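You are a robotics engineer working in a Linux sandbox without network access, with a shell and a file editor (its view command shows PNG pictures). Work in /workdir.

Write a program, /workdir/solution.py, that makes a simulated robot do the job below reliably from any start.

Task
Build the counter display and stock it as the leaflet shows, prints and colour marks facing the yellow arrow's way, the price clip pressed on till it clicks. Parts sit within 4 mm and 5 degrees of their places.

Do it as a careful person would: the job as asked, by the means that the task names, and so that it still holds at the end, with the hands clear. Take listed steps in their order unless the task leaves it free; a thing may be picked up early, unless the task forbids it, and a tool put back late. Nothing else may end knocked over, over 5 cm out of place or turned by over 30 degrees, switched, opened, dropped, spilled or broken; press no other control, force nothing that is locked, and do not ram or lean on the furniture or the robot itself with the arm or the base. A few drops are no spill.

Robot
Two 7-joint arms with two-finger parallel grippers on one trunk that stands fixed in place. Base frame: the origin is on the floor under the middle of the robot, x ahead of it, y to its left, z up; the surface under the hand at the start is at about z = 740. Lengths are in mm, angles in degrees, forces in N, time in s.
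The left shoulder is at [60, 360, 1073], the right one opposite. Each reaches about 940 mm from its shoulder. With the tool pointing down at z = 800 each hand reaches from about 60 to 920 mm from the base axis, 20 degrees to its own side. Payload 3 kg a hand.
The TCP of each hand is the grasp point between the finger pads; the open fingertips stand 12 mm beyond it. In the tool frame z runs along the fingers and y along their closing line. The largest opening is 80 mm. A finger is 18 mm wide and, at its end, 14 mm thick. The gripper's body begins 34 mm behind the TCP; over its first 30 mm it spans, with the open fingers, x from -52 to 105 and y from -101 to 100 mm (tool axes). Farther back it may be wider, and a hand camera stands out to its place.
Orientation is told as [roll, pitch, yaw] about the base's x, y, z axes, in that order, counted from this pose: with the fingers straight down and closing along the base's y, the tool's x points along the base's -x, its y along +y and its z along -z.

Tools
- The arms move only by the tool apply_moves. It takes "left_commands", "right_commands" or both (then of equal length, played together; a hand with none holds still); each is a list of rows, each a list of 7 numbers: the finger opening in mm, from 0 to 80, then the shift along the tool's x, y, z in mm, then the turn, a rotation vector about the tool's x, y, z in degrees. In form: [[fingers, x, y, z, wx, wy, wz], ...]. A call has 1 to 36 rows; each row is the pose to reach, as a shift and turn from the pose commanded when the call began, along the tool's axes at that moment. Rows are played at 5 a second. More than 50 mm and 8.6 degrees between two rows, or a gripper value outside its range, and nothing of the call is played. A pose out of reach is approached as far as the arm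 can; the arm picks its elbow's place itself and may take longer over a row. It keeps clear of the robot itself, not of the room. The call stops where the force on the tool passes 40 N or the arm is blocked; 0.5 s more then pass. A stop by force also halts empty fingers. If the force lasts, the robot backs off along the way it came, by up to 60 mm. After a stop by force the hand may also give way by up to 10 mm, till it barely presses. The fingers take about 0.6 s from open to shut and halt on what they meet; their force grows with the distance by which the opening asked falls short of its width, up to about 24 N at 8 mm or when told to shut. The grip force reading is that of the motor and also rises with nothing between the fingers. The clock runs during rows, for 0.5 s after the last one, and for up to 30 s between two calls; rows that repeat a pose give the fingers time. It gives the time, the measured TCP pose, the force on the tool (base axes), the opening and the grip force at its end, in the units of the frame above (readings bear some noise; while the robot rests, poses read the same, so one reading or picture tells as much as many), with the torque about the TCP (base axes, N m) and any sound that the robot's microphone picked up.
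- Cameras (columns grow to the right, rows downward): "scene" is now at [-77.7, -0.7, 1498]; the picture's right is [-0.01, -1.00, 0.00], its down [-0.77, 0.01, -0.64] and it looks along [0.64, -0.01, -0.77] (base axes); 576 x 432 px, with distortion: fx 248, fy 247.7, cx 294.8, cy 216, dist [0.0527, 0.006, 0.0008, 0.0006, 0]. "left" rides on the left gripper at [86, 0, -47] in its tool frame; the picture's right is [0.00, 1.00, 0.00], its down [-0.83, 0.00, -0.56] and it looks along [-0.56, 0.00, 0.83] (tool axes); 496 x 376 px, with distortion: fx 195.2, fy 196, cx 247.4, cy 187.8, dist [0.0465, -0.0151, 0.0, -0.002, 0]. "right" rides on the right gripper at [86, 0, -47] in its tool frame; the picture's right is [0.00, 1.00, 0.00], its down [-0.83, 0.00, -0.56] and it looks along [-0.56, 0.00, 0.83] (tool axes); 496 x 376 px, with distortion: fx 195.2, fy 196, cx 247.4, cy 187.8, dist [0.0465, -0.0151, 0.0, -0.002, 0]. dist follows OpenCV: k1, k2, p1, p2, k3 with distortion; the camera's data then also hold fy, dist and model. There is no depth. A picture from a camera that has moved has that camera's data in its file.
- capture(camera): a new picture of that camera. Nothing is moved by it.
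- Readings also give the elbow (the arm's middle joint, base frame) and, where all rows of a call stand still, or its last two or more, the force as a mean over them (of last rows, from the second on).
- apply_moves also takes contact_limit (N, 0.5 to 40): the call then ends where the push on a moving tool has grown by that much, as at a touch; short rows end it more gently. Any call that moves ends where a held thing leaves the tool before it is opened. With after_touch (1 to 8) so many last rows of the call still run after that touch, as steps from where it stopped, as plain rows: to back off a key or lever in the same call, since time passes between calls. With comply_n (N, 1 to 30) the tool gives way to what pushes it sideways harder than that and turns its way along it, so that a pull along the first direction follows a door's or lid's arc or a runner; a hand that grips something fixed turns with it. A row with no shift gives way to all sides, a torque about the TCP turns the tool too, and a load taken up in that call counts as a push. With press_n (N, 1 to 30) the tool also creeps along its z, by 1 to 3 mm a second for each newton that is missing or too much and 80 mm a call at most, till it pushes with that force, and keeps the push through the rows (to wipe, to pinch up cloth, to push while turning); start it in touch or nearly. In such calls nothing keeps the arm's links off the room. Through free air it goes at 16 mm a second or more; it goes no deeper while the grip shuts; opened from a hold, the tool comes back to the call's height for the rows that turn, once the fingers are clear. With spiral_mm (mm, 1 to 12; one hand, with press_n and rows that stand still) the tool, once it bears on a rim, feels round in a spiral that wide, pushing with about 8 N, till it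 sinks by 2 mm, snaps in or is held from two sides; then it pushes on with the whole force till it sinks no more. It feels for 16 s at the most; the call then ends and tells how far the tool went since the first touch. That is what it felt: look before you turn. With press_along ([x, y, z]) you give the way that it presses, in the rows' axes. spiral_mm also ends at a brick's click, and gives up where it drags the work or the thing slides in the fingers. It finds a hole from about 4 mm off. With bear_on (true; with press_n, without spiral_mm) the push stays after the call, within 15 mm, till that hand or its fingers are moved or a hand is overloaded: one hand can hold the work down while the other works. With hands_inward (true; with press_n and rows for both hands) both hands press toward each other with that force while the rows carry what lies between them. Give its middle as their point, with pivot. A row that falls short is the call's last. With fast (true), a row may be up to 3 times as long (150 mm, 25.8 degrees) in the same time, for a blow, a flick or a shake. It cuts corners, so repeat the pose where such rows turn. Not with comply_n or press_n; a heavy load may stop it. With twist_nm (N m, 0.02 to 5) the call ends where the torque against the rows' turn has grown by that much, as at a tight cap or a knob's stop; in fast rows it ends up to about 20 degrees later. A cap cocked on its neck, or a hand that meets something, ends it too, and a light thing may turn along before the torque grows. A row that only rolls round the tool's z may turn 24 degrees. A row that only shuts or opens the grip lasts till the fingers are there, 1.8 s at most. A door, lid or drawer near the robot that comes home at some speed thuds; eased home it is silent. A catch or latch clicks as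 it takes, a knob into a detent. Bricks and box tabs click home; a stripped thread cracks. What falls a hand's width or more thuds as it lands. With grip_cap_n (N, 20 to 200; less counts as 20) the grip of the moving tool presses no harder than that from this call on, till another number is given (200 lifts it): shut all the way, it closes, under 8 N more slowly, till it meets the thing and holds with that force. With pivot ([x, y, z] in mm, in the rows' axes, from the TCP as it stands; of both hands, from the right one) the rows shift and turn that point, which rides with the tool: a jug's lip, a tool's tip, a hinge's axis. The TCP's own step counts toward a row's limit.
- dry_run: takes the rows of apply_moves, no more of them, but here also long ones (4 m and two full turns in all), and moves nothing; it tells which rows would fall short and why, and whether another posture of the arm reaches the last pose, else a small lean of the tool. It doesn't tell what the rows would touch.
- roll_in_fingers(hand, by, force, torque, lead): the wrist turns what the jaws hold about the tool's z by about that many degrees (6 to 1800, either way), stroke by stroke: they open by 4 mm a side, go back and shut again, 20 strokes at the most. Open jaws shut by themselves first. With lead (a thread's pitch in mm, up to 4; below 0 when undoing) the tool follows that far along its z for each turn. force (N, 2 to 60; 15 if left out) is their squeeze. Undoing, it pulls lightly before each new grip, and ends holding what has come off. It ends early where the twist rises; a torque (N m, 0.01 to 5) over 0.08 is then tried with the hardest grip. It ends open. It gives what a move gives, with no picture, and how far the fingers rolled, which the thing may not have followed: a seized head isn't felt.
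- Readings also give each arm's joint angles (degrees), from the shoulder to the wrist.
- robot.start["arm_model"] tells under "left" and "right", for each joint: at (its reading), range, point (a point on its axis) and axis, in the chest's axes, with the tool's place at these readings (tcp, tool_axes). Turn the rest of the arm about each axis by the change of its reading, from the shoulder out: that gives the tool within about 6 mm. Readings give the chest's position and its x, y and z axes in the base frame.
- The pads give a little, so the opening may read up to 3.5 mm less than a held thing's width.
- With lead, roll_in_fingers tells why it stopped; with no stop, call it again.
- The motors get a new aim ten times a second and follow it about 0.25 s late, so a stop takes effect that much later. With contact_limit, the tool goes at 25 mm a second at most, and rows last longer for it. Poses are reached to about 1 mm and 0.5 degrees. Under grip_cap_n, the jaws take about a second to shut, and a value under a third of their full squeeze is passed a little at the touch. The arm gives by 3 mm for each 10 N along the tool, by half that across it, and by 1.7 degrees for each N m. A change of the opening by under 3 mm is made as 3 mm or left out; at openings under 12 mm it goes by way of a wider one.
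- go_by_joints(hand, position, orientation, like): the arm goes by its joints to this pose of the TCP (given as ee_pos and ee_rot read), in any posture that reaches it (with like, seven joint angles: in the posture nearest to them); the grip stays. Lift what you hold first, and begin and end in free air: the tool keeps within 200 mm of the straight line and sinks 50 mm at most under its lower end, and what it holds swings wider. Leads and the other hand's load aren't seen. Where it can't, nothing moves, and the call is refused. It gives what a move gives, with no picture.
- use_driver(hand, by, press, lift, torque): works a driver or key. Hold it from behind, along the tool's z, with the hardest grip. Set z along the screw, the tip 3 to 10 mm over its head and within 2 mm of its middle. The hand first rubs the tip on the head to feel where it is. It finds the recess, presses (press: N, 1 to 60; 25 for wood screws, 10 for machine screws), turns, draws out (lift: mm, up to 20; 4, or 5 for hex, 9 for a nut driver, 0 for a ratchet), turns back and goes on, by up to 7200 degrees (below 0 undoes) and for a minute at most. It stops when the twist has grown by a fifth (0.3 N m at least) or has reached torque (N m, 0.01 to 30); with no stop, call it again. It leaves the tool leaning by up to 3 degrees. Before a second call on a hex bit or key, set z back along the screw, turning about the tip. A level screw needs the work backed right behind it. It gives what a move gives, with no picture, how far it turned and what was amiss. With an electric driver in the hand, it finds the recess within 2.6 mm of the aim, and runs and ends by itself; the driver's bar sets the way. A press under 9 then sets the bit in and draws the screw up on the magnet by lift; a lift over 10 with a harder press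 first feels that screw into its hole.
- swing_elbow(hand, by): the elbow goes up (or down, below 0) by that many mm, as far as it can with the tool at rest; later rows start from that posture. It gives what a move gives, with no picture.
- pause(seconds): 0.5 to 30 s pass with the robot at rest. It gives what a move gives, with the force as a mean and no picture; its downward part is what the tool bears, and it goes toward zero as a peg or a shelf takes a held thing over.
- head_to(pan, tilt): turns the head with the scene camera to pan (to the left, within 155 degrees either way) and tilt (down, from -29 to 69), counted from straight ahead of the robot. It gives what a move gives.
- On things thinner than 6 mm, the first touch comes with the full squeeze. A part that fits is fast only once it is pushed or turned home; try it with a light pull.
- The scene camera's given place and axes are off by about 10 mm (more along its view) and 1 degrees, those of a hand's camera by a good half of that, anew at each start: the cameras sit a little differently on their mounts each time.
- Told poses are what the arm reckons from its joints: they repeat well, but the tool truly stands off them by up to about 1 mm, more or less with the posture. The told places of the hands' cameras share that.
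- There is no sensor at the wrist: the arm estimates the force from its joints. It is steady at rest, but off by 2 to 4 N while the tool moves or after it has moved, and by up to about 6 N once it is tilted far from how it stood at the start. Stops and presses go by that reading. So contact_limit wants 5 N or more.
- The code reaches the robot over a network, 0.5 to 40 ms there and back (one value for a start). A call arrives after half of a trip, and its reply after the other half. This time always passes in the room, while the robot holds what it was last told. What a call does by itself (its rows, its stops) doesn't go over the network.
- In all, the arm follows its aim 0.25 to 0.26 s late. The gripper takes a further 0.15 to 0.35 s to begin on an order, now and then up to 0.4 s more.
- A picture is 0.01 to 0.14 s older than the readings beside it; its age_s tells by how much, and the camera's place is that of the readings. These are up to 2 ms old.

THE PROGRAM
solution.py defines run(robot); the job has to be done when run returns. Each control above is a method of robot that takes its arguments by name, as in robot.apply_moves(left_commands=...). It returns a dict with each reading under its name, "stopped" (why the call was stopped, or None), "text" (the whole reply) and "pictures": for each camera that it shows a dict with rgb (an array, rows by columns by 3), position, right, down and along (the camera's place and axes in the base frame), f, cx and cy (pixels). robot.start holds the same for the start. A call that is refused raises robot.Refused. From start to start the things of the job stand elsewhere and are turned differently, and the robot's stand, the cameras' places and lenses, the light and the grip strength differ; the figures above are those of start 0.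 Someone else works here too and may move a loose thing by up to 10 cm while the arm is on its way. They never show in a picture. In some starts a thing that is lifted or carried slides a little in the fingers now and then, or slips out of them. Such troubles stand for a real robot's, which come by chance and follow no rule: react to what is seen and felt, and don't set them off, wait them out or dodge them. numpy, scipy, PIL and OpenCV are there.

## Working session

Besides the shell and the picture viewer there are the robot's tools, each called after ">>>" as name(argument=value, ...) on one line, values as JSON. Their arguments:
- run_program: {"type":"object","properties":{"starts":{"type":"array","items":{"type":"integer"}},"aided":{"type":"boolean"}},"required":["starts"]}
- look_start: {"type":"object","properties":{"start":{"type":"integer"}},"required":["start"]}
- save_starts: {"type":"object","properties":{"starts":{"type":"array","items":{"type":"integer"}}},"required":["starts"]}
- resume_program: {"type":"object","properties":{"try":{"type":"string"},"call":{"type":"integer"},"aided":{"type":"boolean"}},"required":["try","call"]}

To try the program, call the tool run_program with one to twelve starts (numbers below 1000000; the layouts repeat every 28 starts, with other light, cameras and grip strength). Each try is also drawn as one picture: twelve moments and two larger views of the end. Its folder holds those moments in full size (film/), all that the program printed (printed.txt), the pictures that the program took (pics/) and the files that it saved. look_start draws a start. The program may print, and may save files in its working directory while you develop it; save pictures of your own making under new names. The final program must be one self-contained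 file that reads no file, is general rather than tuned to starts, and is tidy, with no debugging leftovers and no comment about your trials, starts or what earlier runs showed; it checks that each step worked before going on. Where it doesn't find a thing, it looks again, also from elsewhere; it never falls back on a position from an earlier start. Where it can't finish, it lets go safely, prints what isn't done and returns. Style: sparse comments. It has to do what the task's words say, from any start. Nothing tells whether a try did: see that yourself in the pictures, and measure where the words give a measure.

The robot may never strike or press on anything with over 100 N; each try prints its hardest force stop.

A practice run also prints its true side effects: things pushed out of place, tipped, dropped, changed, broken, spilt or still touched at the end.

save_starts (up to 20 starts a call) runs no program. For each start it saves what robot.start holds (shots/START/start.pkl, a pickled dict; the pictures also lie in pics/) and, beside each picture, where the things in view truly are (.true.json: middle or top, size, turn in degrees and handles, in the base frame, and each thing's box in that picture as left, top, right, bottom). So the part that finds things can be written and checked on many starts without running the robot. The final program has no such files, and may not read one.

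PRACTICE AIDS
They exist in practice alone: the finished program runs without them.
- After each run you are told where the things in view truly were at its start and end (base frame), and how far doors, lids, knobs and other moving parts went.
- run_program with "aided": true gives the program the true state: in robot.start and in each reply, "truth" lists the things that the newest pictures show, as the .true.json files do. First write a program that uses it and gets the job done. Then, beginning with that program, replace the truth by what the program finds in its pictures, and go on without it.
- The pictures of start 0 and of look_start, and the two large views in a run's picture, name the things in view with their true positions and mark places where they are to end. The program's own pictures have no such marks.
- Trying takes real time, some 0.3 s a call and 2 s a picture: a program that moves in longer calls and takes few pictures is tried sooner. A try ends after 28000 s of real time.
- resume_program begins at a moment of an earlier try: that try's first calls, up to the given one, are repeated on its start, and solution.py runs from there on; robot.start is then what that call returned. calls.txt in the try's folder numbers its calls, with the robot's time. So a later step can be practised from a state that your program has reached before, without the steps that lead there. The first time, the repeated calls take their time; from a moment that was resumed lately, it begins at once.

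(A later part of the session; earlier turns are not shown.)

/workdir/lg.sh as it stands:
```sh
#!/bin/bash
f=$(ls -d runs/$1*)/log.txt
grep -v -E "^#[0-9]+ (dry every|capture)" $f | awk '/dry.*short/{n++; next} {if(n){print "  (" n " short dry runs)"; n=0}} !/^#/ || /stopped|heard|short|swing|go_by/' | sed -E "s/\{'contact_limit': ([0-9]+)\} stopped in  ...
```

>>> run_program(starts=[61,82,66,67,74,83,57,76])

```text
start 61: the program ran to its end; ended at 1090 s after 714 calls; force stops 0; side effects: none; picture: runs/037_start61/film.png
truly, at the start (base frame, mm): display base middle [672.0, -12.0, 758.0], turned -101.0 degrees; stepped wing middle [665.0, 363.0, 849.0], turned -99.0 degrees; stepped wing middle [660.0, 329.0, 849.0], turned -99.0 degrees; back brace middle [649.0, 260.0, 777.0], turned -9.0 degrees; header card middle [654.0, 295.0, 799.0], turned -9.0 degrees; round topper middle [562.0, 218.0, 785.0], turned -9.0 degrees; lip balm tier middle [712.0, -310.0, 762.0], turned -90.0 degrees; lip balm carton middle [518.0, -310.0, 785.0], turned -90.0 degrees; lip balm carton middle [518.0, -198.0, 785.0], turned -90.0 degrees; lip balm carton middle [559.0, -515.0, 751.0], turned 1.0 degrees; serum tier middle [778.0, -310.0, 762.0], turned -90.0 degrees; serum bottle middle [518.0, -366.0, 788.0], turned -90.0 degrees; serum bottle middle [576.0, -343.0, 788.0], turned -90.0 degrees; serum bottle middle [683.0, -485.0, 779.0], turned -120.0 degrees; cream tier middle [646.0, -310.0, 762.0], turned -90.0 degrees; cream carton middle [484.0, -483.0, 782.0], turned -163.0 degrees
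truly, at the end (base frame, mm): display base middle [672.0, -12.0, 758.0], turned -101.0 degrees; stepped wing middle [661.0, -123.0, 844.0], turned -101.0 degrees; stepped wing middle [705.0, 95.0, 844.0], turned -101.0 degrees; back brace middle [764.0, -31.0, 812.0], turned -101.0 degrees; header card middle [745.0, -27.0, 942.0], turned -101.0 degrees; round topper middle [730.0, -100.0, 990.0], turned -101.0 degrees; lip balm tier middle [616.0, -1.0, 793.0], turned -102.0 degrees; lip balm carton middle [629.0, 64.0, 822.0], turned -102.0 degrees; lip balm carton middle [616.0, -1.0, 822.0], turned -101.0 degrees; lip balm carton middle [602.0, -66.0, 822.0], turned -102.0 degrees; serum tier middle [663.0, -10.0, 829.0], turned -102.0 degrees; serum bottle middle [677.0, 55.0, 861.0], turned 10.0 degrees; serum bottle middle [663.0, -10.0, 861.0], turned 103.0 degrees; serum bottle middle [651.0, -74.0, 861.0], turned 7.0 degrees; cream tier middle [710.0, -20.0, 865.0], turned -101.0 degrees; cream carton middle [723.0, 45.0, 900.0], turned -101.0 degrees

start 82: the program ran to its end; ended at 1036 s after 642 calls; force stops 0; side effects: none; picture: runs/037_start82/film.png
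truly, at the start (base frame, mm): display base middle [683.0, 111.0, 758.0], turned -93.0 degrees; stepped wing middle [613.0, 472.0, 849.0], turned -94.0 degrees; stepped wing middle [611.0, 437.0, 849.0], turned -94.0 degrees; back brace middle [606.0, 368.0, 777.0], turned -4.0 degrees; header card middle [608.0, 403.0, 799.0], turned -4.0 degrees; round topper middle [522.0, 318.0, 785.0], turned -4.0 degrees; lip balm tier middle [697.0, -203.0, 762.0], turned -91.0 degrees; lip balm carton middle [503.0, -199.0, 785.0], turned -91.0 degrees; lip balm carton middle [495.0, -380.0, 776.0], turned 158.0 degrees; lip balm carton middle [565.0, -403.0, 751.0], turned 1.0 degrees; serum tier middle [763.0, -204.0, 762.0], turned -91.0 degrees; serum bottle middle [502.0, -255.0, 788.0], turned -91.0 degrees; serum bottle middle [560.0, -233.0, 788.0], turned -91.0 degrees; serum bottle middle [504.0, -143.0, 788.0], turned -91.0 degrees; cream tier middle [631.0, -201.0, 762.0], turned -91.0 degrees; cream carton middle [632.0, -379.0, 782.0], turned -74.0 degrees
truly, at the end (base frame, mm): display base middle [685.0, 114.0, 758.0], turned -94.0 degrees; stepped wing middle [690.0, 2.0, 844.0], turned -94.0 degrees; stepped wing middle [705.0, 224.0, 844.0], turned -94.0 degrees; back brace middle [780.0, 107.0, 812.0], turned -94.0 degrees; header card middle [760.0, 109.0, 942.0], turned -94.0 degrees; round topper middle [755.0, 35.0, 990.0], turned -94.0 degrees; lip balm tier middle [629.0, 117.0, 793.0], turned -94.0 degrees; lip balm carton middle [634.0, 183.0, 822.0], turned -95.0 degrees; lip balm carton middle [629.0, 117.0, 822.0], turned -94.0 degrees; lip balm carton middle [624.0, 51.0, 822.0], turned -94.0 degrees; serum tier middle [678.0, 115.0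, 829.0], turned -94.0 degrees; serum bottle middle [682.0, 181.0, 861.0], turned 92.0 degrees; serum bottle middle [678.0, 115.0, 861.0], turned 98.0 degrees; serum bottle middle [673.0, 50.0, 861.0], turned 141.0 degrees; cream tier middle [727.0, 110.0, 865.0], turned -94.0 degrees; cream carton middle [731.0, 176.0, 900.0], turned -95.0 degrees

start 66: the program ran to its end; ended at 1282 s after 648 calls; force stops 0; side effects: none; picture: runs/037_start66/film.png
truly, at the start (base frame, mm): display base middle [400.0, 140.0, 758.0], turned -90.0 degrees; stepped wing middle [354.0, 520.0, 849.0], turned -80.0 degrees; stepped wing middle [360.0, 484.0, 849.0], turned -80.0 degrees; back brace middle [372.0, 415.0, 777.0], turned 10.0 degrees; header card middle [366.0, 450.0, 799.0], turned 10.0 degrees; round topper middle [302.0, 347.0, 785.0], turned 10.0 degrees; lip balm tier middle [469.0, -149.0, 762.0], turned -90.0 degrees; lip balm carton middle [275.0, -149.0, 785.0], turned -90.0 degrees; lip balm carton middle [275.0, -37.0, 785.0], turned -90.0 degrees; lip balm carton middle [234.0, -314.0, 776.0], turned -45.0 degrees; serum tier middle [535.0, -149.0, 762.0], turned -90.0 degrees; serum bottle middle [275.0, -205.0, 788.0], turned -90.0 degrees; serum bottle middle [333.0, -182.0, 788.0], turned -90.0 degrees; serum bottle middle [275.0, -93.0, 788.0], turned -90.0 degrees; cream tier middle [397.0, -122.0, 762.0], turned 94.0 degrees; cream carton middle [381.0, -334.0, 782.0], turned 160.0 degrees
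truly, at the end (base frame, mm): display base middle [402.0, 141.0, 758.0], turned -90.0 degrees; stepped wing middle [415.0, 30.0, 844.0], turned -90.0 degrees; back brace middle [498.0, 141.0, 812.0], turned -90.0 degrees; header card middle [287.0, 435.0, 799.0], turned 10.0 degrees; lip balm tier middle [347.0, 142.0, 793.0], turned -90.0 degrees; lip balm carton middle [275.0, -149.0, 785.0], turned -90.0 degrees; lip balm carton middle [275.0, -37.0, 785.0], turned -90.0 degrees; lip balm carton middle [234.0, -314.0, 776.0], turned -45.0 degrees; serum tier middle [395.0, 141.0, 829.0], turned -90.0 degrees; serum bottle middle [284.0, -260.0, 775.0], turned 11.0 degrees; serum bottle middle [333.0, -182.0, 788.0], turned -90.0 degrees; serum bottle middle [275.0, -93.0, 788.0], turned -90.0 degrees; cream tier middle [445.0, 141.0, 865.0], turned -90.0 degrees; cream carton middle [445.0, 75.0, 900.0], turned -90.0 degrees; goods board middle [407.0, -149.0, 750.0], turned -90.0 degrees; leaflet middle [738.0, -252.0, 873.0], turned -98.0 degrees
the pink serum has left the fingers; looking for it again
the pink serum is not where it was; looking for it again
the pink serum is not where it was; looking for it again
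the pink serum is not where it was; looking for it again
the pink serum is not where it was; looking for it again
the pink serum is not where it was; looking for it again
the pink serum is not where it was; looking for it again
the pink serum is not where it was; looking for it again
the pink serum is not where it was; looking for it again
the pink serum is not where it was; looking for it again

start 67: the program ran to its end; ended at 1054 s after 675 calls; force stops 0; side effects: none; picture: runs/037_start67/film.png
truly, at the start (base frame, mm): display base middle [406.0, -47.0, 758.0], turned -97.0 degrees; stepped wing middle [401.0, 307.0, 849.0], turned -89.0 degrees; stepped wing middle [401.0, 273.0, 849.0], turned -89.0 degrees; back brace middle [402.0, 202.0, 777.0], turned 1.0 degrees; header card middle [401.0, 237.0, 799.0], turned 1.0 degrees; round topper middle [322.0, 146.0, 785.0], turned 1.0 degrees; lip balm tier middle [512.0, -360.0, 762.0], turned -90.0 degrees; lip balm carton middle [318.0, -360.0, 785.0], turned -90.0 degrees; lip balm carton middle [318.0, -248.0, 785.0], turned -90.0 degrees; lip balm carton middle [361.0, -538.0, 776.0], turned -52.0 degrees; serum tier middle [578.0, -360.0, 762.0], turned -90.0 degrees; serum bottle middle [318.0, -416.0, 788.0], turned -90.0 degrees; serum bottle middle [376.0, -393.0, 788.0], turned -90.0 degrees; serum bottle middle [318.0, -304.0, 788.0], turned -90.0 degrees; cream tier middle [446.0, -360.0, 762.0], turned -90.0 degrees; cream carton middle [490.0, -535.0, 782.0], turned 60.0 degrees
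truly, at the end (base frame, mm): display base middle [408.0, -49.0, 758.0], turned -98.0 degrees; stepped wing middle [404.0, -161.0, 844.0], turned -98.0 degrees; stepped wing middle [435.0, 60.0, 844.0], turned -98.0 degrees; back brace middle [502.0, -61.0, 812.0], turned -98.0 degrees; header card middle [482.0, -58.0, 942.0], turned -98.0 degrees; round topper middle [472.0, -132.0, 990.0], turned -98.0 degrees; lip balm tier middle [352.0, -41.0, 793.0], turned -98.0 degrees; lip balm carton middle [360.0, 23.0, 822.0], turned -98.0 degrees; lip balm carton middle [351.0, -42.0, 822.0], turned -98.0 degrees; lip balm carton middle [343.0, -106.0, 822.0], turned -98.0 degrees; serum tier middle [400.0, -48.0, 829.0], turned -98.0 degrees; serum bottle middle [410.0, 17.0, 861.0], turned 86.0 degrees; serum bottle middle [399.0, -48.0, 861.0], turned 81.0 degrees; serum bottle middle [391.0, -114.0, 861.0], turned 24.0 degrees; cream tier middle [449.0, -54.0, 865.0], turned -98.0 degrees; cream carton middle [459.0, 12.0, 900.0], turned -98.0 degrees

start 74: the program ran to its end; ended at 524 s after 407 calls; force stops 0; side effects: cd price is still touched; picture: runs/037_start74/film.png
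truly, at the start (base frame, mm): display base middle [463.0, -4.0, 758.0], turned -2.0 degrees; stepped wing middle [453.0, 360.0, 849.0], turned -93.0 degrees; stepped wing middle [451.0, 325.0, 849.0], turned -93.0 degrees; back brace middle [446.0, 255.0, 777.0], turned -3.0 degrees; header card middle [448.0, 290.0, 799.0], turned -3.0 degrees; round topper middle [363.0, 205.0, 785.0], turned -3.0 degrees; lip balm tier middle [532.0, -310.0, 762.0], turned -90.0 degrees; lip balm carton middle [338.0, -310.0, 785.0], turned -90.0 degrees; lip balm carton middle [338.0, -198.0, 785.0], turned -90.0 degrees; lip balm carton middle [277.0, -285.0, 776.0], turned -30.0 degrees; serum tier middle [598.0, -310.0, 762.0], turned -90.0 degrees; serum bottle middle [338.0, -366.0, 788.0], turned -90.0 degrees; serum bottle middle [396.0, -343.0, 788.0], turned -90.0 degrees; serum bottle middle [338.0, -254.0, 788.0], turned -90.0 degrees; cream tier middle [466.0, -310.0, 762.0], turned -90.0 degrees; cream carton middle [395.0, -531.0, 753.0], turned -180.0 degrees
truly, at the end (base frame, mm): display base middle [461.0, -8.0, 758.0], turned -2.0 degrees; stepped wing middle [453.0, 360.0, 849.0], turned -93.0 degrees; stepped wing middle [451.0, 325.0, 849.0], turned -93.0 degrees; back brace middle [446.0, 255.0, 777.0], turned -3.0 degrees; header card middle [374.0, 295.0, 799.0], turned -4.0 degrees; round topper middle [363.0, 205.0, 785.0], turned -3.0 degrees; lip balm tier middle [532.0, -310.0, 762.0], turned -90.0 degrees; lip balm carton middle [338.0, -198.0, 785.0], turned -90.0 degrees; serum tier middle [598.0, -310.0, 762.0], turned -90.0 degrees; serum bottle middle [396.0, -343.0, 788.0], turned -90.0 degrees; serum bottle middle [338.0, -254.0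, 788.0], turned -90.0 degrees; cream tier middle [466.0, -310.0, 762.0], turned -90.0 degrees; cream carton middle [395.0, -531.0, 753.0], turned -180.0 degrees; cream carton middle [396.0, -211.0, 791.0], turned -90.0 degrees; cream carton middle [396.0, -277.0, 791.0], turned -90.0 degrees; price clip middle [465.0, 104.0, 807.0], turned 178.0 degrees

start 83: the program ran to its end; ended at 1078 s after 669 calls; force stops 0; side effects: none; picture: runs/037_start83/film.png
truly, at the start (base frame, mm): display base middle [499.0, 39.0, 758.0], turned -5.0 degrees; stepped wing middle [464.0, 390.0, 849.0], turned -90.0 degrees; stepped wing middle [463.0, 356.0, 849.0], turned -90.0 degrees; back brace middle [462.0, 286.0, 777.0], turned 0.0 degrees; header card middle [463.0, 321.0, 799.0], turned 0.0 degrees; round topper middle [382.0, 231.0, 785.0], turned 0.0 degrees; lip balm tier middle [562.0, -260.0, 762.0], turned -90.0 degrees; lip balm carton middle [368.0, -260.0, 785.0], turned -90.0 degrees; lip balm carton middle [368.0, -148.0, 785.0], turned -90.0 degrees; lip balm carton middle [377.0, -470.0, 751.0], turned 10.0 degrees; serum tier middle [628.0, -260.0, 762.0], turned -90.0 degrees; serum bottle middle [368.0, -316.0, 788.0], turned -90.0 degrees; serum bottle middle [426.0, -293.0, 788.0], turned -90.0 degrees; serum bottle middle [424.0, -448.0, 754.0], turned 171.0 degrees; cream tier middle [496.0, -260.0, 762.0], turned -90.0 degrees; cream carton middle [426.0, -359.0, 791.0], turned -90.0 degrees
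truly, at the end (base frame, mm): display base middle [499.0, 40.0, 758.0], turned -5.0 degrees; stepped wing middle [611.0, 43.0, 844.0], turned -5.0 degrees; stepped wing middle [389.0, 62.0, 844.0], turned -5.0 degrees; back brace middle [507.0, 135.0, 812.0], turned -5.0 degrees; header card middle [506.0, 115.0, 942.0], turned -5.0 degrees; round topper middle [581.0, 108.0, 990.0], turned -5.0 degrees; lip balm tier middle [494.0, -16.0, 793.0], turned -5.0 degrees; lip balm carton middle [428.0, -11.0, 822.0], turned -5.0 degrees; lip balm carton middle [494.0, -17.0, 822.0], turned -5.0 degrees; lip balm carton middle [558.0, -22.0, 822.0], turned -5.0 degrees; serum tier middle [499.0, 33.0, 829.0], turned -5.0 degrees; serum bottle middle [434.0, 39.0, 861.0], turned -172.0 degrees; serum bottle middle [499.0, 33.0, 861.0], turned -141.0 degrees; serum bottle middle [564.0, 27.0, 861.0], turned 18.0 degrees; cream tier middle [502.0, 82.0, 865.0], turned -5.0 degrees; cream carton middle [435.0, 88.0, 900.0], turned -5.0 degrees

start 57: the program ran to its end; ended at 1037 s after 661 calls; force stops 0; side effects: none; picture: runs/037_start57/film.png
truly, at the start (base frame, mm): display base middle [451.0, -10.0, 758.0], turned -90.0 degrees; stepped wing middle [461.0, 356.0, 849.0], turned -95.0 degrees; stepped wing middle [458.0, 322.0, 849.0], turned -95.0 degrees; back brace middle [452.0, 252.0, 777.0], turned -5.0 degrees; header card middle [455.0, 287.0, 799.0], turned -5.0 degrees; round topper middle [367.0, 204.0, 785.0], turned -5.0 degrees; lip balm tier middle [504.0, -294.0, 762.0], turned -87.0 degrees; lip balm carton middle [310.0, -305.0, 785.0], turned -87.0 degrees; lip balm carton middle [304.0, -193.0, 785.0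], turned -87.0 degrees; lip balm carton middle [316.0, -416.0, 785.0], turned -87.0 degrees; serum tier middle [570.0, -291.0, 762.0], turned -87.0 degrees; serum bottle middle [313.0, -360.0, 788.0], turned -87.0 degrees; serum bottle middle [370.0, -334.0, 788.0], turned -87.0 degrees; serum bottle middle [311.0, -486.0, 779.0], turned -48.0 degrees; cream tier middle [438.0, -298.0, 762.0], turned -87.0 degrees; cream carton middle [371.0, -488.0, 782.0], turned -152.0 degrees
truly, at the end (base frame, mm): display base middle [453.0, -9.0, 758.0], turned -90.0 degrees; stepped wing middle [466.0, -120.0, 844.0], turned -90.0 degrees; stepped wing middle [464.0, 103.0, 844.0], turned -90.0 degrees; back brace middle [548.0, -9.0, 812.0], turned -90.0 degrees; header card middle [528.0, -9.0, 942.0], turned -90.0 degrees; round topper middle [528.0, -83.0, 990.0], turned -89.0 degrees; lip balm tier middle [396.0, -8.0, 793.0], turned -90.0 degrees; lip balm carton middle [396.0, 57.0, 822.0], turned -90.0 degrees; lip balm carton middle [396.0, -9.0, 822.0], turned -90.0 degrees; lip balm carton middle [397.0, -75.0, 822.0], turned -90.0 degrees; serum tier middle [446.0, -8.0, 829.0], turned -90.0 degrees; serum bottle middle [445.0, 58.0, 861.0], turned 125.0 degrees; serum bottle middle [446.0, -7.0, 861.0], turned 107.0 degrees; serum bottle middle [446.0, -74.0, 861.0], turned 166.0 degrees; cream tier middle [494.0, -8.0, 865.0], turned -90.0 degrees; cream carton middle [493.0, 58.0, 900.0], turned -90.0 degrees
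the clip could not be reached by the fingers; looking for it again

start 76: the program ran to its end; ended at 1175 s after 738 calls; force stops 0; side effects: none; picture: runs/037_start76/film.png
truly, at the start (base frame, mm): display base middle [423.0, 30.0, 758.0], turned -92.0 degrees; stepped wing middle [419.0, 392.0, 849.0], turned -93.0 degrees; stepped wing middle [416.0, 355.0, 849.0], turned -93.0 degrees; back brace middle [412.0, 286.0, 777.0], turned -3.0 degrees; header card middle [414.0, 321.0, 799.0], turned -3.0 degrees; round topper middle [329.0, 236.0, 785.0], turned -3.0 degrees; lip balm tier middle [462.0, -260.0, 762.0], turned -90.0 degrees; lip balm carton middle [268.0, -260.0, 785.0], turned -90.0 degrees; lip balm carton middle [268.0, -148.0, 785.0], turned -90.0 degrees; serum tier middle [528.0, -260.0, 762.0], turned -90.0 degrees; serum bottle middle [268.0, -316.0, 788.0], turned -90.0 degrees; serum bottle middle [326.0, -293.0, 788.0], turned -90.0 degrees; serum bottle middle [268.0, -204.0, 788.0], turned -90.0 degrees; cream tier middle [396.0, -260.0, 762.0], turned -90.0 degrees; cream carton middle [328.0, -428.0, 782.0], turned 27.0 degrees; cream carton middle [326.0, -161.0, 791.0], turned -90.0 degrees
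truly, at the end (base frame, mm): display base middle [427.0, 29.0, 758.0], turned -91.0 degrees; stepped wing middle [436.0, -83.0, 844.0], turned -91.0 degrees; stepped wing middle [442.0, 140.0, 844.0], turned -91.0 degrees; back brace middle [522.0, 26.0, 812.0], turned -91.0 degrees; header card middle [502.0, 27.0, 942.0], turned -91.0 degrees; round topper middle [500.0, -48.0, 990.0], turned -91.0 degrees; lip balm tier middle [370.0, 31.0, 793.0], turned -92.0 degrees; lip balm carton middle [372.0, 97.0, 822.0], turned -92.0 degrees; lip balm carton middle [370.0, 30.0, 822.0], turned -92.0 degrees; lip balm carton middle [367.0, -36.0, 822.0], turned -92.0 degrees; serum tier middle [420.0, 28.0, 829.0], turned -91.0 degrees; serum bottle middle [421.0, 94.0, 861.0], turned 109.0 degrees; serum bottle middle [419.0, 28.0, 861.0], turned 80.0 degrees; serum bottle middle [417.0, -38.0, 861.0], turned -171.0 degrees; cream tier middle [467.0, 27.0, 865.0], turned -92.0 degrees; cream carton middle [469.0, 93.0, 900.0], turned -92.0 degrees
the header is not where it was; looking for it again
```

```bash
cd /workdir && python an.py 037
```

```text
##### 037_start57
  0 clip @50 | MOVED the clip could not be reached by the fingers
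  1 near wing @118 | rechk -0 -0 0 -0 0 0 0.30
  3 brace @172 | rechk -1 -0 -0 2 -0 -0 0.33
  6 cream tier @267 | set down cream tier left -0.0
  9 yellow cream @368 | slid 1 0 7 0 -0 -0 0.40; sits 1 1 7 0 0 0
  15 yellow lip balm @544 | set down yellow lip balm left -1.1
  16 header @590 | rechk -0 2 -0 2 -0 0 0.33; slid -3 1 0 -0 0 0 0.79
  50 inspect @648 | DONE t1036; NOTE inspect []
##### 037_start61
  6 cream tier @248 | set down cream tier left -0.3
  13 pink lip balm @449 | slid -3 0 2 -0 7 0 0.70; sits 0 3 1 7 0 0; left 17.4; left 17.2; left 17.1; left 17.4; left 17.0; left 17.2; left 17.3; left 17.2; left 17.4; left 17.1
  14 green lip balm @555 | slid -2 0 2 -0 6 0 0.73; sits 0 4 1 6 0 0
  15 yellow lip balm @581 | slid -2 -0 2 -0 5 -0 0.54; sits 0 3 1 5 0 0
  16 header @640 | sits 0 4 2 2 0 0
  50 inspect @701 | DONE t1090; sits 0 0 3 1 0 0; NOTE inspect []
##### 037_start66
  6 cream tier @270 | slid -1 1 5 -0 1 -0 0.71; set down cream tier left 0.2
  10 pink serum @396 | FAIL Trouble('there is no free way for the left hand') travel:1181 < approach:2087 < grip:2095 < fetch:2485 < install:2502 < run:2 t1281; #412 stopped in row 4 (left hand): the held thing left the tool; the comman; MOVED the pink serum has left the fingers; rechk 2 0 0 0 -1 -0 0.11; MOVED the pink serum is not where it was; rechk 1 0 -1 0 -1 -0 0.11; MOVED the pink serum is not where it was; rechk 2 0 1 0 -1 -0 0.13;
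##### 037_start67
  2 far wing @126 | slid -4 -0 9 0 -2 0 0.58
  4 lip balm tier @185 | left 3.6; slid 0 -0 3 -0 -0 0 0.63
  6 cream tier @242 | set down cream tier left -0.0
  9 yellow cream @345 | sits 0 1 0 4 0 0
  14 green lip balm @482 | slid -3 0 2 0 8 0 0.68; sits 0 5 1 7 0 0; left 17.1; left 17.3; left 17.3; left 17.9; left 17.4; left 17.8; left 17.5; left 17.6; left 3.2; sits 1 3 3 0 0 0
  50 inspect @662 | DONE t1054; NOTE inspect []
##### 037_start74
  0 clip @52 | FAIL Trouble('the clip does not go in') insert:2263 < install:2505 < run:2608 t524; left 12.6; left 14.3; left 12.5; left 15.7
##### 037_start76
  0 clip @50 | slid -1 -6 -8 -0 -0 -1 0.36; slid -0 1 6 1 -1 -1 0.63; left 3.2
  5 serum tier @224 | set down serum tier left -0.8
  6 cream tier @270 | rechk -0 4 0 0 0 -0 0.64; set down cream tier left -0.8
  7 pink cream @315 | rechk 0 -4 0 0 0 0 0.46
  9 yellow cream @373 | slid 1 1 11 0 -0 -0 0.60; slid -0 0 0 -0 -0 0 0.30
  10 pink serum @404 | rechk 4 -2 0 0 0 -0 0.53
  11 green serum @435 | rechk 1 4 0 0 0 -0 0.56
  13 pink lip balm @491 | rechk 2 8 0 0 0 0 0.52; slid -3 1 4 0 -0 0 0.76; set down pink lip balm left -1.3
  14 green lip balm @542 | slid -4 1 3 1 3 -0 0.67
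  15 yellow lip balm @573 | rechk 1 0 -4 0 -0 -0 0.67; left 18.7; left 18.8; left 18.8
  16 header @650 | rechk 0 -1 0 -2 0 -0 0.12; MOVED the header is not where it was; rechk -0 -2 0 -3 -0 0 0.17
  50 inspect @725 | DONE t1175; NOTE inspect []
##### 037_start82
  0 clip @48 | sits 3 0 2 0 0 0
  6 cream tier @258 | set down cream tier left 0.3
  50 inspect @629 | DONE t1036; sits 0 3 1 4 0 1; NOTE inspect []
##### 037_start83
  0 clip @50 | left 2.8
  1 near wing @96 | rechk 0 -1 0 -0 0 0 0.33; left 28.3
  6 cream tier @245 | set down cream tier left -0.4
  15 yellow lip balm @527 | slid -3 1 2 -0 1 -0 0.57
  16 header @589 | slid -3 -0 -0 -0 0 -0 0.83
  17 topper @620 | rechk 0 -1 -0 -1 0 0 0.31
  50 inspect @653 | DONE t1078; NOTE inspect []
```

```bash
cd /workdir && ./lg.sh 037_start74 190 | awk '/== step 0/,0' | grep -v "held still\|dry runs" | head -60
```

```text
== step 0 clip call 52
 plan clip left 6.6 (-0.0 18.9 -13.6 | -90.0 -78.0 -0.0) of 18
 recheck clip 0.54 [ 0.5 0. 1.2 0. -0.3 0. ]
 search clip [(1755, 0.54), (1230, 0.6), (741, 0.45), (120, 0.22)]
#61 apply l t106 n15 [507.9, 166.5, 773.8] [98.7, 12.0, 0.1] w 24.1 F [-0.6, 1.2, -0.6] cl5 STOP row 11
 search clip [(2134, 0.72), (2119, 0.72), (2020, 0.71), (1980, 0.7)]
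 found clip 2134 0.46 0.72 (542.3 187.0 754.4 | -171.9 0.0 90.0) 
 turns clip [2082, 1989]
 plan header right 10.1 (-20.0 0.0 92.0 | 0.0 0.0 0.0) of 163
 recheck header 0.54 [ 0.8 0.3 0. 0.3 0. -0. ]
 plan clip left 4.6 (-46.0 13.7 -7.2 | 30.0 0.0 -90.0) of 8
 recheck clip 0.66 [-0.5 0. 0.5 0. 0.1 0. ]
 search clip [(1258, 0.66), (594, 0.44), (480, 0.35), (383, 0.33)]
 sight clip [ 0.9 0.1 -0.2 0.4 -2.5 0. ] clip 0.68/217
 taker sees [ 0.3 0.2 0.1 0.1 -0. -0. ] (np.float64(0.657992459592472), 159)
 sight clip [ 1. 0.5 -0.4 -0. 0.1 0.1] clip 0.64/187 base 0.55/825
#125 apply r t233 n7 [467.4, 104.4, 776.6] [-2.1, 0.4, 0.1] w 10.4 F [0.4, -1.1, 2.5] cl8 STOP row 7
 lowered clip left 1.6
 sight clip [ 0. 0. -0.3 0. 1. 0.1] clip 0.64/186 base 0.52/780
#150 apply r t259 n7 [467.8, 104.3, 776.5] [-2.2, -0.8, -0.3] w 10.0 F [0.6, -0.2, 2.2] cl8 STOP row 7
 lowered clip left 1.5
 sight clip [ 0.1 0. -0.2 -0.1 0.5 -0.1] clip 0.64/182 base 0.50/805
#175 apply r t285 n7 [467.6, 103.9, 776.2] [-2.1, -1.2, -0.3] w 10.0 F [0.7, -0.9, 1.3] cl8 STOP row 7
 lowered clip left 1.7
 sight clip [ 0.1 -0. -0.1 0. 0.6 0. ] clip 0.65/187 base 0.49/804
#200 apply r t310 n7 [467.6, 105.8, 787.4] [-2.5, -1.8, -0.1] w 10.4 F [-0.5, -0.9, 2.7] cl8 STOP row 3
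 lowered clip left 12.6
 sight clip [-0. 0. 0. -0. 0. -0.] clip 0.65/187 base 0.51/873
#209 apply r t321 n7 [467.4, 104.2, 776.4] [-1.8, -1.8, 0.0] w 10.4 F [0.3, -1.4, 1.4] cl8 STOP row 7
 lowered clip left 1.9
 sight clip [-0. 0. -0.3 0. 1. 0.1] clip 0.63/190 base 0.52/755
#236 apply r t348 n7 [468.6, 105.1, 776.0] [-1.8, -2.6, 0.0] w 10.4 F [-0.2, -0.2, 1.5] cl8 STOP row 7
 lowered clip left 1.9
 sight clip [ 0. -0. -0.2 0.1 0.9 0. ] clip 0.62/184 base 0.50/696
#261 apply r t374 n7 [467.6, 104.1, 775.9] [-1.9, -3.6, 0.0] w 10.4 F [0.2, -1.0, 1.1] cl8 STOP row 7
 lowered clip left 1.8
 sight clip [-0.1 -0. 0. 0.1 0.7 -0. ] clip 0.63/185 base 0.49/702
#286 apply r t399 n7 [467.9, 107.0, 788.7] [-1.8, -4.6, -0.1] w 10.4 F [1.2, -1.3, 1.3] cl8 STOP row 2
 lowered clip left 14.3
 sight clip [-0.1 -0. 0. 0. -0.1 0. ] clip 0.65/187 base 0.49/853
#295 apply r t410 n7 [466.6, 101.9, 775.7] [-1.9, -4.4, 0.5] w 10.4 F [1.5, -1.5, 1.7] cl8 STOP row 7
 lowered clip left 1.5
 sight clip [ 0.2 0. -0.4 0.1 0.8 -0. ] clip 0.64/186 base 0.45/750
#320 apply r t434 n7 [468.0, 105.0, 786.5] [-1.9, -5.3, 0.2] w 10.4 F [-0.7, -1.9, 1.3] cl8 STOP row 3
 lowered clip left 12.5
 sight clip [-0.3 -0. 0.1 0.1 0.2 0. ] clip 0.64/180 base 0.51/815
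#329 apply r t446 n7 [467.0, 103.4, 775.5] [-1.9, -5.5, 0.2] w 10.4 F [0.0, -0.8, 1.4] cl8 STOP row 7
 lowered clip left 1.6
 sight clip [ 0.2 0. -0.3 -0.1 1.1 0. ] clip 0.63/185 base 0.47/708
#354 apply r t471 n7 [467.8, 102.5, 775.4] [-1.8, -6.4, 0.2] w 10.4 F [-0.3, -1.3, 1.1] cl8 STOP row 7
 lowered clip left 1.7
 sight clip [ 0.4 -0. -0. -0.1 0.4 0. ] clip 0.63/187 base 0.44/754
#379 apply r t497 n7 [466.5, 99.7, 775.4] [-2.2, -6.9, 0.1] w 10.4 F [1.0, -0.4, 1.6] cl8 STOP row 7
 lowered clip left 1.7
 sight clip [-0.3 -0. -0.1 -0.1 0.6 -0.1] clip 0.60/192 base 0.45/747
#404 apply r t521 n7 [465.2, 104.2, 789.4] [-1.7, -7.6, -0.4] w 10.4 F [0.7, -1.5, 1.1] cl8 STOP row 2
 lowered clip left 15.7
FAIL Trouble('the clip does not go in') insert:2263 < install:2505 < run:2608
```

View /workdir/runs/037_start74/film.png

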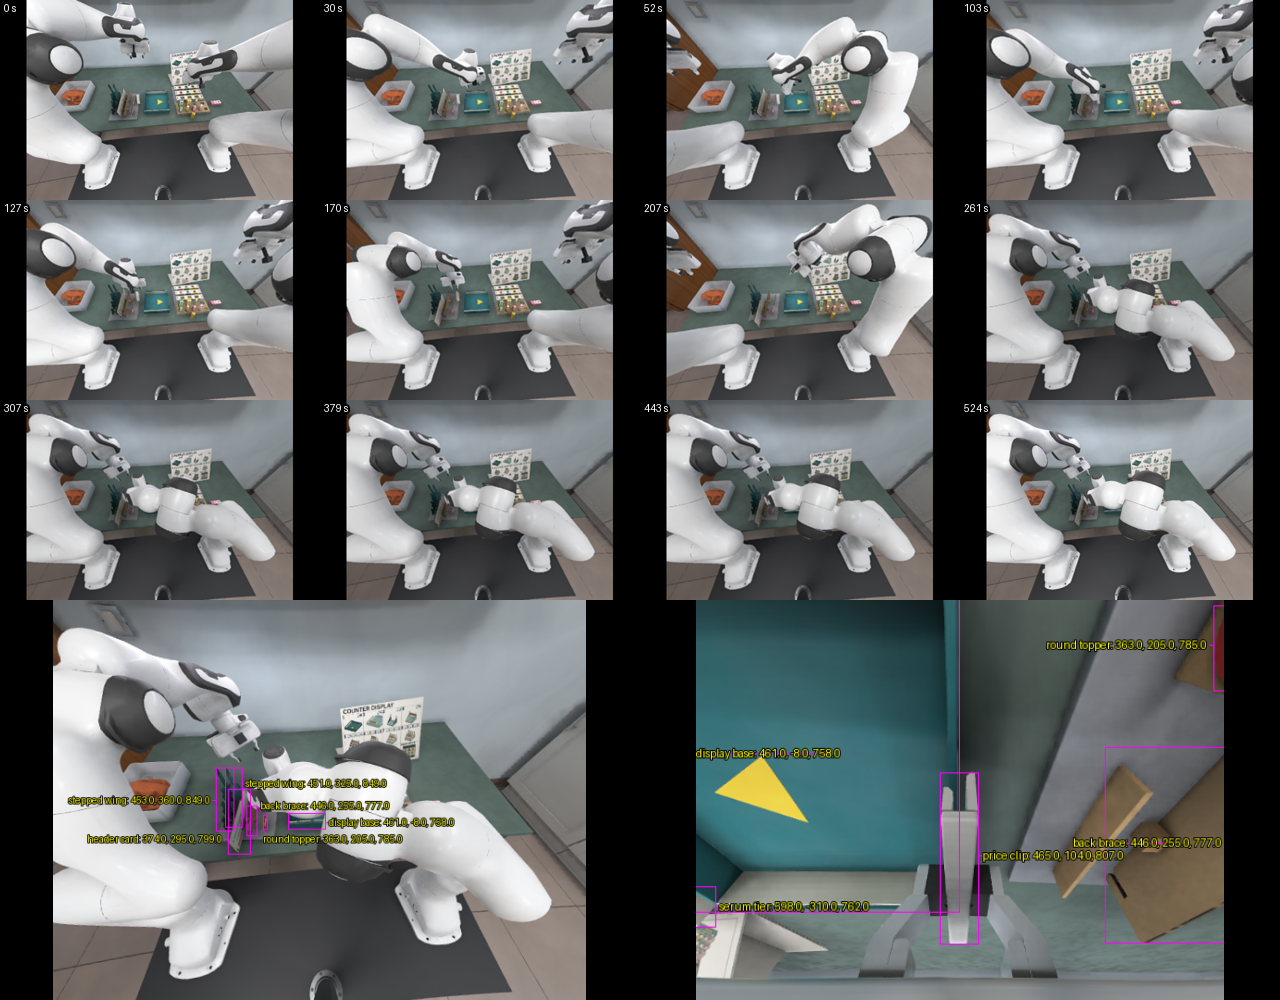

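```bash
cd /workdir && ./lg.sh 037_start74 190 | head -22; cat src/c_vision.py
```

```text
 search [(4996, 0.68), (4642, 0.67)]
 search [(6663, 0.55), (1491, 0.29)]
 search [(0, 0.04), (0, 0.04)]
 search base [(4212, 0.47), (4161, 0.47), (4083, 0.45), (4046, 0.44)]
 search base [(3718, 0.44), (3704, 0.44), (3203, 0.41), (3201, 0.41)]
 search base [(3692, 0.39), (2923, 0.35), (1580, 0.23), (1515, 0.23)]
 search [(0, 0.05), (0, 0.0)]
 search [(2719, 0.55), (144, 0.17)]
 search [(1510, 0.33), (107, 0.15)]
leaflet 0.61 0.38 (676.1 -325.2 745.0 | -82.7 0.0 -30.7)
mount left [-3.2 -2.1 8.2 0.2 -0.3 0. 1.1 3.2 -0. ] 1.9
mount right [ 2. 2.8 -10. 0.5 -0.2 0. 0.4 0.3 -0.3] 2.1
 search cream tier [(10388, 0.79), (10376, 0.79), (6621, 0.66), (6619, 0.66)]
 found cream tier 10389 0.52 0.79 (466.6 -309.1 749.0 | -90.6 0.0 0.0) 
 turns cream tier [6188, 5069]
 search lip balm tier [(8950, 0.76), (8949, 0.76), (5474, 0.62), (5473, 0.62)]
 found lip balm tier 8950 0.56 0.76 (532.6 -309.7 749.0 | -90.6 0.0 0.0) 
 turns lip balm tier [6072, 5135]
 search serum tier [(9378, 0.76), (9367, 0.76), (5536, 0.64), (5535, 0.64)]
 found serum tier 9379 0.54 0.76 (598.5 -310.5 749.0 | -90.6 0.0 0.0) 
 turns serum tier [6330, 5042]
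mount left [-3.3 -2.7 8.2 0.1 -0.3 -0.3] [-0.1 -0.6 -0. -0.1 0.1 -0.3]


# ---------------------------------------------------------------- pictures

def light(facing):
    return 0.56 + 0.44 * np.clip(facing[..., 2], -0.3, 1)


def shade(material, facing):
    return PALETTE[material] * light(facing)[..., None]


def within(outline, points, margin=0):
    """Which points lie over a convex outline, at least so far from its rim."""
    return (points[..., :2] @ outline.equations[:, :2].T < -outline.equations[:, 2] - margin).all(-1)


def camera_pose(picture):
    left, _, right = np.linalg.svd(np.array([picture['right'], picture['down'], picture['along']], float).T)
    pose = np.eye(4)
    pose[:3, :3], pose[:3, 3] = left @ right, picture['position']
    return pose


class View:
    """A picture with its camera's pose and the hands that stood in front of it."""

    def __init__(self, picture, camera, mount, hands, table):
        self.told = camera_pose(picture)
        self.pose = self.told @ mount
        self.camera, self.hands, self.table = camera, hands, table
        self.focal = np.array([picture['f'], picture.get('fy', picture['f'])])
        self.centre = np.array([picture['cx'], picture['cy']])
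        self.lens = np.array(picture.get('dist', np.zeros(5)), float)
        self.image = np.asarray(picture['rgb'], np.float32)
        self.size = np.array(self.image.shape[1::-1])
        self.image = self.image * self.gain()

    def gain(self):
        """Brings the table top to its usual colour."""
        pixels = np.mgrid[4:self.size[0]:6, 4:self.size[1]:6].reshape(2, -1).T
        rays = self.rays(pixels)
        depth, owner, _, _ = cast(self.pose[:3, 3], rays, self.hands)
        bare = (owner < 0) & within(self.table, self.pose[:3, 3] + rays * depth[:, None])
        seen = cv2.blur(self.image, (3, 3))[pixels[:, 1], pixels[:, 0]] + 1
        table = PALETTE[MATERIAL['table']]
        tint = np.log(seen / table)
        level = tint.mean(1)
        tint -= level[:, None]
        weight = bare & (level > -0.9) & (level < 0.45)
        if weight.sum() < 30:
            return np.ones(3, np.float32)
        tint, level = tint[weight], level[weight]
        tries = tint[::max(1, len(tint) // 150)]
        votes = np.exp(-((tint[:, None] - tries) ** 2).sum(2) / 0.002).sum(0) * np.exp(-(tries ** 2).sum(1) / 0.06)
        close = ((tint - tries[votes.argmax()]) ** 2).sum(1) < 0.003
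        return np.exp(-np.median(tint[close], 0) - np.percentile(level[close], 60)).astype(np.float32)

    def distort(self, xy):
        k1, k2, p1, p2, k3 = self.lens
        x, y = xy[..., 0], xy[..., 1]
        r = np.minimum(x * x + y * y, 3.5)
        return np.stack([x * k + 2 * p1 * x * y + p2 * (r + 2 * x * x),
                         y * k + 2 * p2 * x * y + p1 * (r + 2 * y * y)], -1)

    def project(self, points, pose=None):
        local = apply(inv(self.pose if pose is None else pose), points)
        xy = np.where(local[..., 2:] > 8, local[..., :2] / np.maximum(local[..., 2:], 8), 9.0)
        return self.distort(np.clip(xy, -9, 9)) * self.focal + self.centre

    def rays(self, pixels):
        seen = (pixels - self.centre) / self.focal
        xy = seen.copy()
        for _ in range(5):
            xy += seen - self.distort(xy)
        rays = np.c_[xy, np.ones(len(xy))] @ self.pose[:3, :3].T
        return rays / np.linalg.norm(rays, axis=1)[:, None]

    def inside(self, pixels, border=2):
        return ((pixels >= border) & (pixels <= self.size - 1 - border)).all(-1)

    def sample(self, pixels, image=None):
        pixels = np.ascontiguousarray(pixels, np.float32)
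        return cv2.remap(self.image if image is None else image, pixels, None, cv2.INTER_CUBIC,
                         borderMode=cv2.BORDER_REPLICATE)


class Edges:
    """Points on the edges that some things should show in a view, and the steps in colour found near them."""

    PITCH = 0.5

    def __init__(self, view, things, others, radius, spacing=3.5):
        self.view = view
        eye = view.pose[:3, 3]
        found = [self.points_of(thing, eye, spacing) for thing in things]
        owner = np.concatenate([np.full(len(f[0]), i) for i, f in enumerate(found)])
        local, along, edge, share = (np.concatenate([f[i] for f in found]) for i in range(4))
        points = np.vstack([apply(t.pose, f[0]) for t, f in zip(things, found)])
        pixels = view.project(points)
        tangent = view.project(points + 0.5 * along) - pixels
        normal = tangent[:, ::-1] * [1, -1] / (np.linalg.norm(tangent, axis=1)[:, None] + 1e-9)
        keep = np.flatnonzero(view.inside(pixels, 5))
        probes = pixels[keep] + np.array([0, -0.9, 0.9, -3, 3])[:, None, None] * normal[keep]
        rays = view.rays(probes.reshape(-1, 2))
        depth, body, material, facing = (a.reshape(5, len(keep), *a.shape[1:])
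                                         for a in cast(eye, rays, [*things, *others, *view.hands]))
        before, after = self.colours(probes, body, material, facing)
        if len(keep):
            room = (body < 0) & ~within(view.table, eye + depth[..., None] * rays.reshape(5, -1, 3))
            before, after = np.where(room[1:3, :, None], view.sample(probes[3:]), [before, after])
        step = np.linalg.norm(after - before, axis=1)
        good = ((depth[0] > np.linalg.norm(points[keep] - eye, axis=1) - 0.8) & (step > 22)
                & (material != MATERIAL['hand']).all(0))
        keep, before, after, step = keep[good], before[good], after[good], step[good]
        order = np.unique(np.c_[np.round(pixels[keep] / 0.8), owner[keep]], axis=0, return_index=True)[1]
        keep, before, after, step = keep[order], before[order], after[order], step[order]
        self.owner, self.local, self.pixels, self.normal = owner[keep], local[keep], pixels[keep], normal[keep]
        self.edge, self.share = edge[keep], share[keep]
        self.find_steps(before, after, step, radius)

    def colours(self, probes, body, material, facing):
        """The colours to expect on both sides of each point: a face is as bright as it looks near its edges."""
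        usual = light(facing[1:3])
        if not probes.size:
            return PALETTE[material[1:3]]
        key = ((body * 32 + material) * 125 + (np.rint(2 * facing) + 2) @ [25, 5, 1]).ravel()
        face = np.unique(key, return_inverse=True)[1].reshape(body.shape)
        seen, own = self.view.sample(probes[3:]), PALETTE[material[3:]]
        level = np.clip(seen.sum(-1) / own.sum(-1), 0.3, 1.25)
        weight = likeness(seen, own * level[..., None], 0.2) * (face[3:] == face[1:3])
        total, count = (np.bincount(face[3:].ravel(), w.ravel(), face.max() + 1)[face[1:3]] for w in (weight * level, weight))
        return PALETTE[material[1:3]] * ((total + 2 * usual) / (count + 2))[..., None]

    def points_of(self, thing, eye, spacing):
        shape = thing.shape
        start, span = shape.ends[:, 0], shape.ends[:, 1] - shape.ends[:, 0]
        to_eye = apply(inv(thing.pose), eye) - start
        front = (shape.faces @ to_eye[..., None])[..., 0] > 0
        ends = np.clip(self.view.project(apply(thing.pose, shape.ends)), -300, 800)
        length = np.linalg.norm(ends[:, 1] - ends[:, 0], axis=1)
        counts = np.where(np.where(shape.smooth, front[:, 0] != front[:, 1], front.any(1)),
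                          np.floor(length / spacing + np.arange(len(length)) * 0.618 % 1), 0).astype(int)
        edge = np.repeat(np.arange(len(counts)), counts)
        share = (np.arange(len(edge)) - np.repeat(np.cumsum(counts) - counts, counts) + 0.5) / counts[edge]
        along = span[edge] / np.linalg.norm(span[edge], axis=1)[:, None]
        return start[edge] + share[:, None] * span[edge], along @ thing.pose[:3, :3].T, edge, share

    def find_steps(self, before, after, step, radius):
        half = int(np.ceil(radius / self.PITCH)) + 6
        offsets = np.arange(-half, half + 1) * self.PITCH
        self.offsets = offsets[5:-5]
        if not len(step):
            self.strength = self.place = np.zeros((0, len(self.offsets)))
            return
        line = self.pixels[:, None] + offsets[:, None] * self.normal[:, None]
        aside = self.normal[:, None, ::-1] * [1, -1]
        profile = sum(self.view.sample(line + k * aside) for k in (-1, 0, 1)) / 3
        way = (after - before) / step[:, None]
        slope = cv2.filter2D((profile @ way[..., None])[..., 0].astype(np.float32), -1,
                             np.array([[-0.25, -0.5, 0, 0.5, 0.25]], np.float32))
        left, peak, right = slope[:, 4:-6], slope[:, 5:-5], slope[:, 6:-4]
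        alike = likeness(profile[:, 2:-8], before[:, None]) * likeness(profile[:, 8:-2], after[:, None])
        strength = np.clip((peak - 2.5) / (0.2 * step[:, None] + 2), 0, 1) * (0.25 + 0.75 * np.sqrt(alike))
        self.strength = np.where((peak > left) & (peak >= right) & self.view.inside(line[:, 5:-5]), strength, 0)
        self.place = self.offsets + self.PITCH * np.clip(
            (right - left) / (2 * np.maximum(2 * peak - left - right, 1e-3)), -0.5, 0.5)


def likeness(seen, expected, tolerance=0.3):
    """How well colours agree, mostly by their tint."""
    ratio = np.log((np.maximum(seen, 0) + 15) / (np.maximum(expected, 0) + 15))
    level = ratio.mean(-1)
    return np.exp(-((ratio - level[..., None]) ** 2).sum(-1) / tolerance ** 2 - (level / 0.9) ** 2)


class Free:
    """A small motion that a fit may give to things or views: about one frame, or each about its own."""

    def __init__(self, members, sigma, about=None):
        self.members, self.about = list(members), about
        self.axes = np.flatnonzero(sigma)
        self.sigma = np.array(sigma, float)[self.axes]
        self.value = np.zeros(6)
        self.spread = np.array(sigma, float)

    def move(self, pose, value):
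        if self.about is None:
            return pose @ twist(value)
        return self.about @ twist(value) @ inv(self.about) @ pose


def on_table(things, shift, turn, about=None):
    return Free(things, [shift, shift, 0, 0, 0, turn], frame(*(things[0].middle if about is None else about)))


def loosely(thing, shift, turn, askew):
    return Free([thing], [shift, shift, shift * askew, turn * askew, turn * askew, turn], frame(*thing.middle))


def fit(views, things, frees, others=(), radii=(8, 3), tries=400):
    """Moves the frees' members till the things' edges lie on the pictures'. Gives each thing's support."""
    others = [t for t in others if t not in things]
    first = {m: m.pose for m in [*views, *things, *(m for f in frees for m in f.members)]}
    slots = np.cumsum([0] + [len(f.axes) for f in frees])
    sigma = np.concatenate([f.sigma for f in frees] + [[]])

    def pose_of(member, state):
        pose = first[member]
        for free, start in zip(frees, slots):
            if member in free.members:
                value = np.zeros(6)
                value[free.axes] = (state * sigma)[start:start + len(free.axes)]
                pose = free.move(pose, value)
        return pose

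    def slopes(edges, state):
        out = np.zeros((len(edges.owner), len(state)))
        for number in np.unique(edges.owner):
            rows, thing = np.flatnonzero(edges.owner == number), things[number]
            for free, start in zip(frees, slots):
                if thing in free.members or edges.view in free.members:
                    for k in range(start, start + len(free.axes)):
                        nudged = state.copy()
                        nudged[k] += 0.02 / sigma[k]
                        pixels = edges.view.project(apply(pose_of(thing, nudged), edges.local[rows]),
                                                    pose_of(edges.view, nudged))
                        out[rows, k] = ((pixels - edges.pixels[rows]) * edges.normal[rows]).sum(1) * sigma[k] / 0.02
        return out

    state = np.zeros(len(sigma))
    for stage, radius in enumerate(radii):
        sets = [Edges(view, things, others, radius, 5 if radius > 6 else 3.5) for view in views]
        strength, place = np.vstack([e.strength for e in sets]), np.vstack([e.place for e in sets])
        jacobian = np.vstack([slopes(e, state) for e in sets])
        starts = [np.zeros(len(state))]
        if stage == 0 and tries and len(state) and len(strength):
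            starts += promising(jacobian, strength, tries)
        step, match, information = max((settle(jacobian, strength, place, state, s, radius) for s in starts),
                                       key=lambda r: r[1].sum() - 2 * ((state + r[0]) ** 2).sum())
        state = state + step
        for member in first:
            member.pose = pose_of(member, state)
    spread = np.sqrt(np.diag(np.linalg.inv(information))) * sigma
    for free, start in zip(frees, slots):
        free.value[free.axes] = (state * sigma)[start:start + len(free.axes)]
        free.spread[free.axes] = spread[start:start + len(free.axes)]
    owner = np.concatenate([e.owner for e in sets])
    return {t: (match[owner == i].sum() / ((owner == i).sum() + 3), int((owner == i).sum()))
            for i, t in enumerate(things)}


def promising(jacobian, strength, tries):
    """The few random steps that bring most edges near a step in colour."""
    some = slice(None, None, 1 + len(strength) // 500)
    wide = cv2.blur(cv2.dilate(strength[some].astype(np.float32), np.ones((1, 5))), (3, 1))
    wide = np.pad(wide, ((0, 0), (1, 1)))
    random = np.random.default_rng(0)
    steps = random.normal(size=(tries, jacobian.shape[1]))
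    for scale in (0.3, 0.12, 0):
        index = np.clip(np.rint(steps @ jacobian[some].T / Edges.PITCH) + wide.shape[1] // 2, 0, wide.shape[1] - 1)
        best = steps[np.argsort(-wide[np.arange(len(wide)), index.astype(int)].sum(1))[:8]]
        steps = np.vstack([best, np.repeat(best, tries // 16, 0)
                           + scale * random.normal(size=(tries // 16 * 8, best.shape[1]))])
    return list(best[[0, 4]])


def settle(jacobian, strength, place, state, step, radius):
    order = np.argsort(-strength, axis=1)[:, :5]
    strength, place = np.take_along_axis(strength, order, 1), np.take_along_axis(place, order, 1)
    information = np.eye(len(state))
    for width in np.r_[np.geomspace(1.5 if step.any() else radius / 2, 0.6, 7), 0.6, 0.6, 0.6]:
        weight = strength * np.exp(-0.5 * ((place - (jacobian @ step)[:, None]) / width) ** 2)
        total = weight.sum(1)
        goal = (weight * place).sum(1) / (total + 1e-9)
        weighted = jacobian * (total / (total + 0.25) / (width ** 2 + 0.6))[:, None]
        information = weighted.T @ jacobian + np.eye(len(state))
        step = np.linalg.solve(information, weighted.T @ goal - state)
    near = np.exp(-0.5 * ((place - (jacobian @ step)[:, None]) / 0.8) ** 2)
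    return step, (strength * near).max(1, initial=0), information
```

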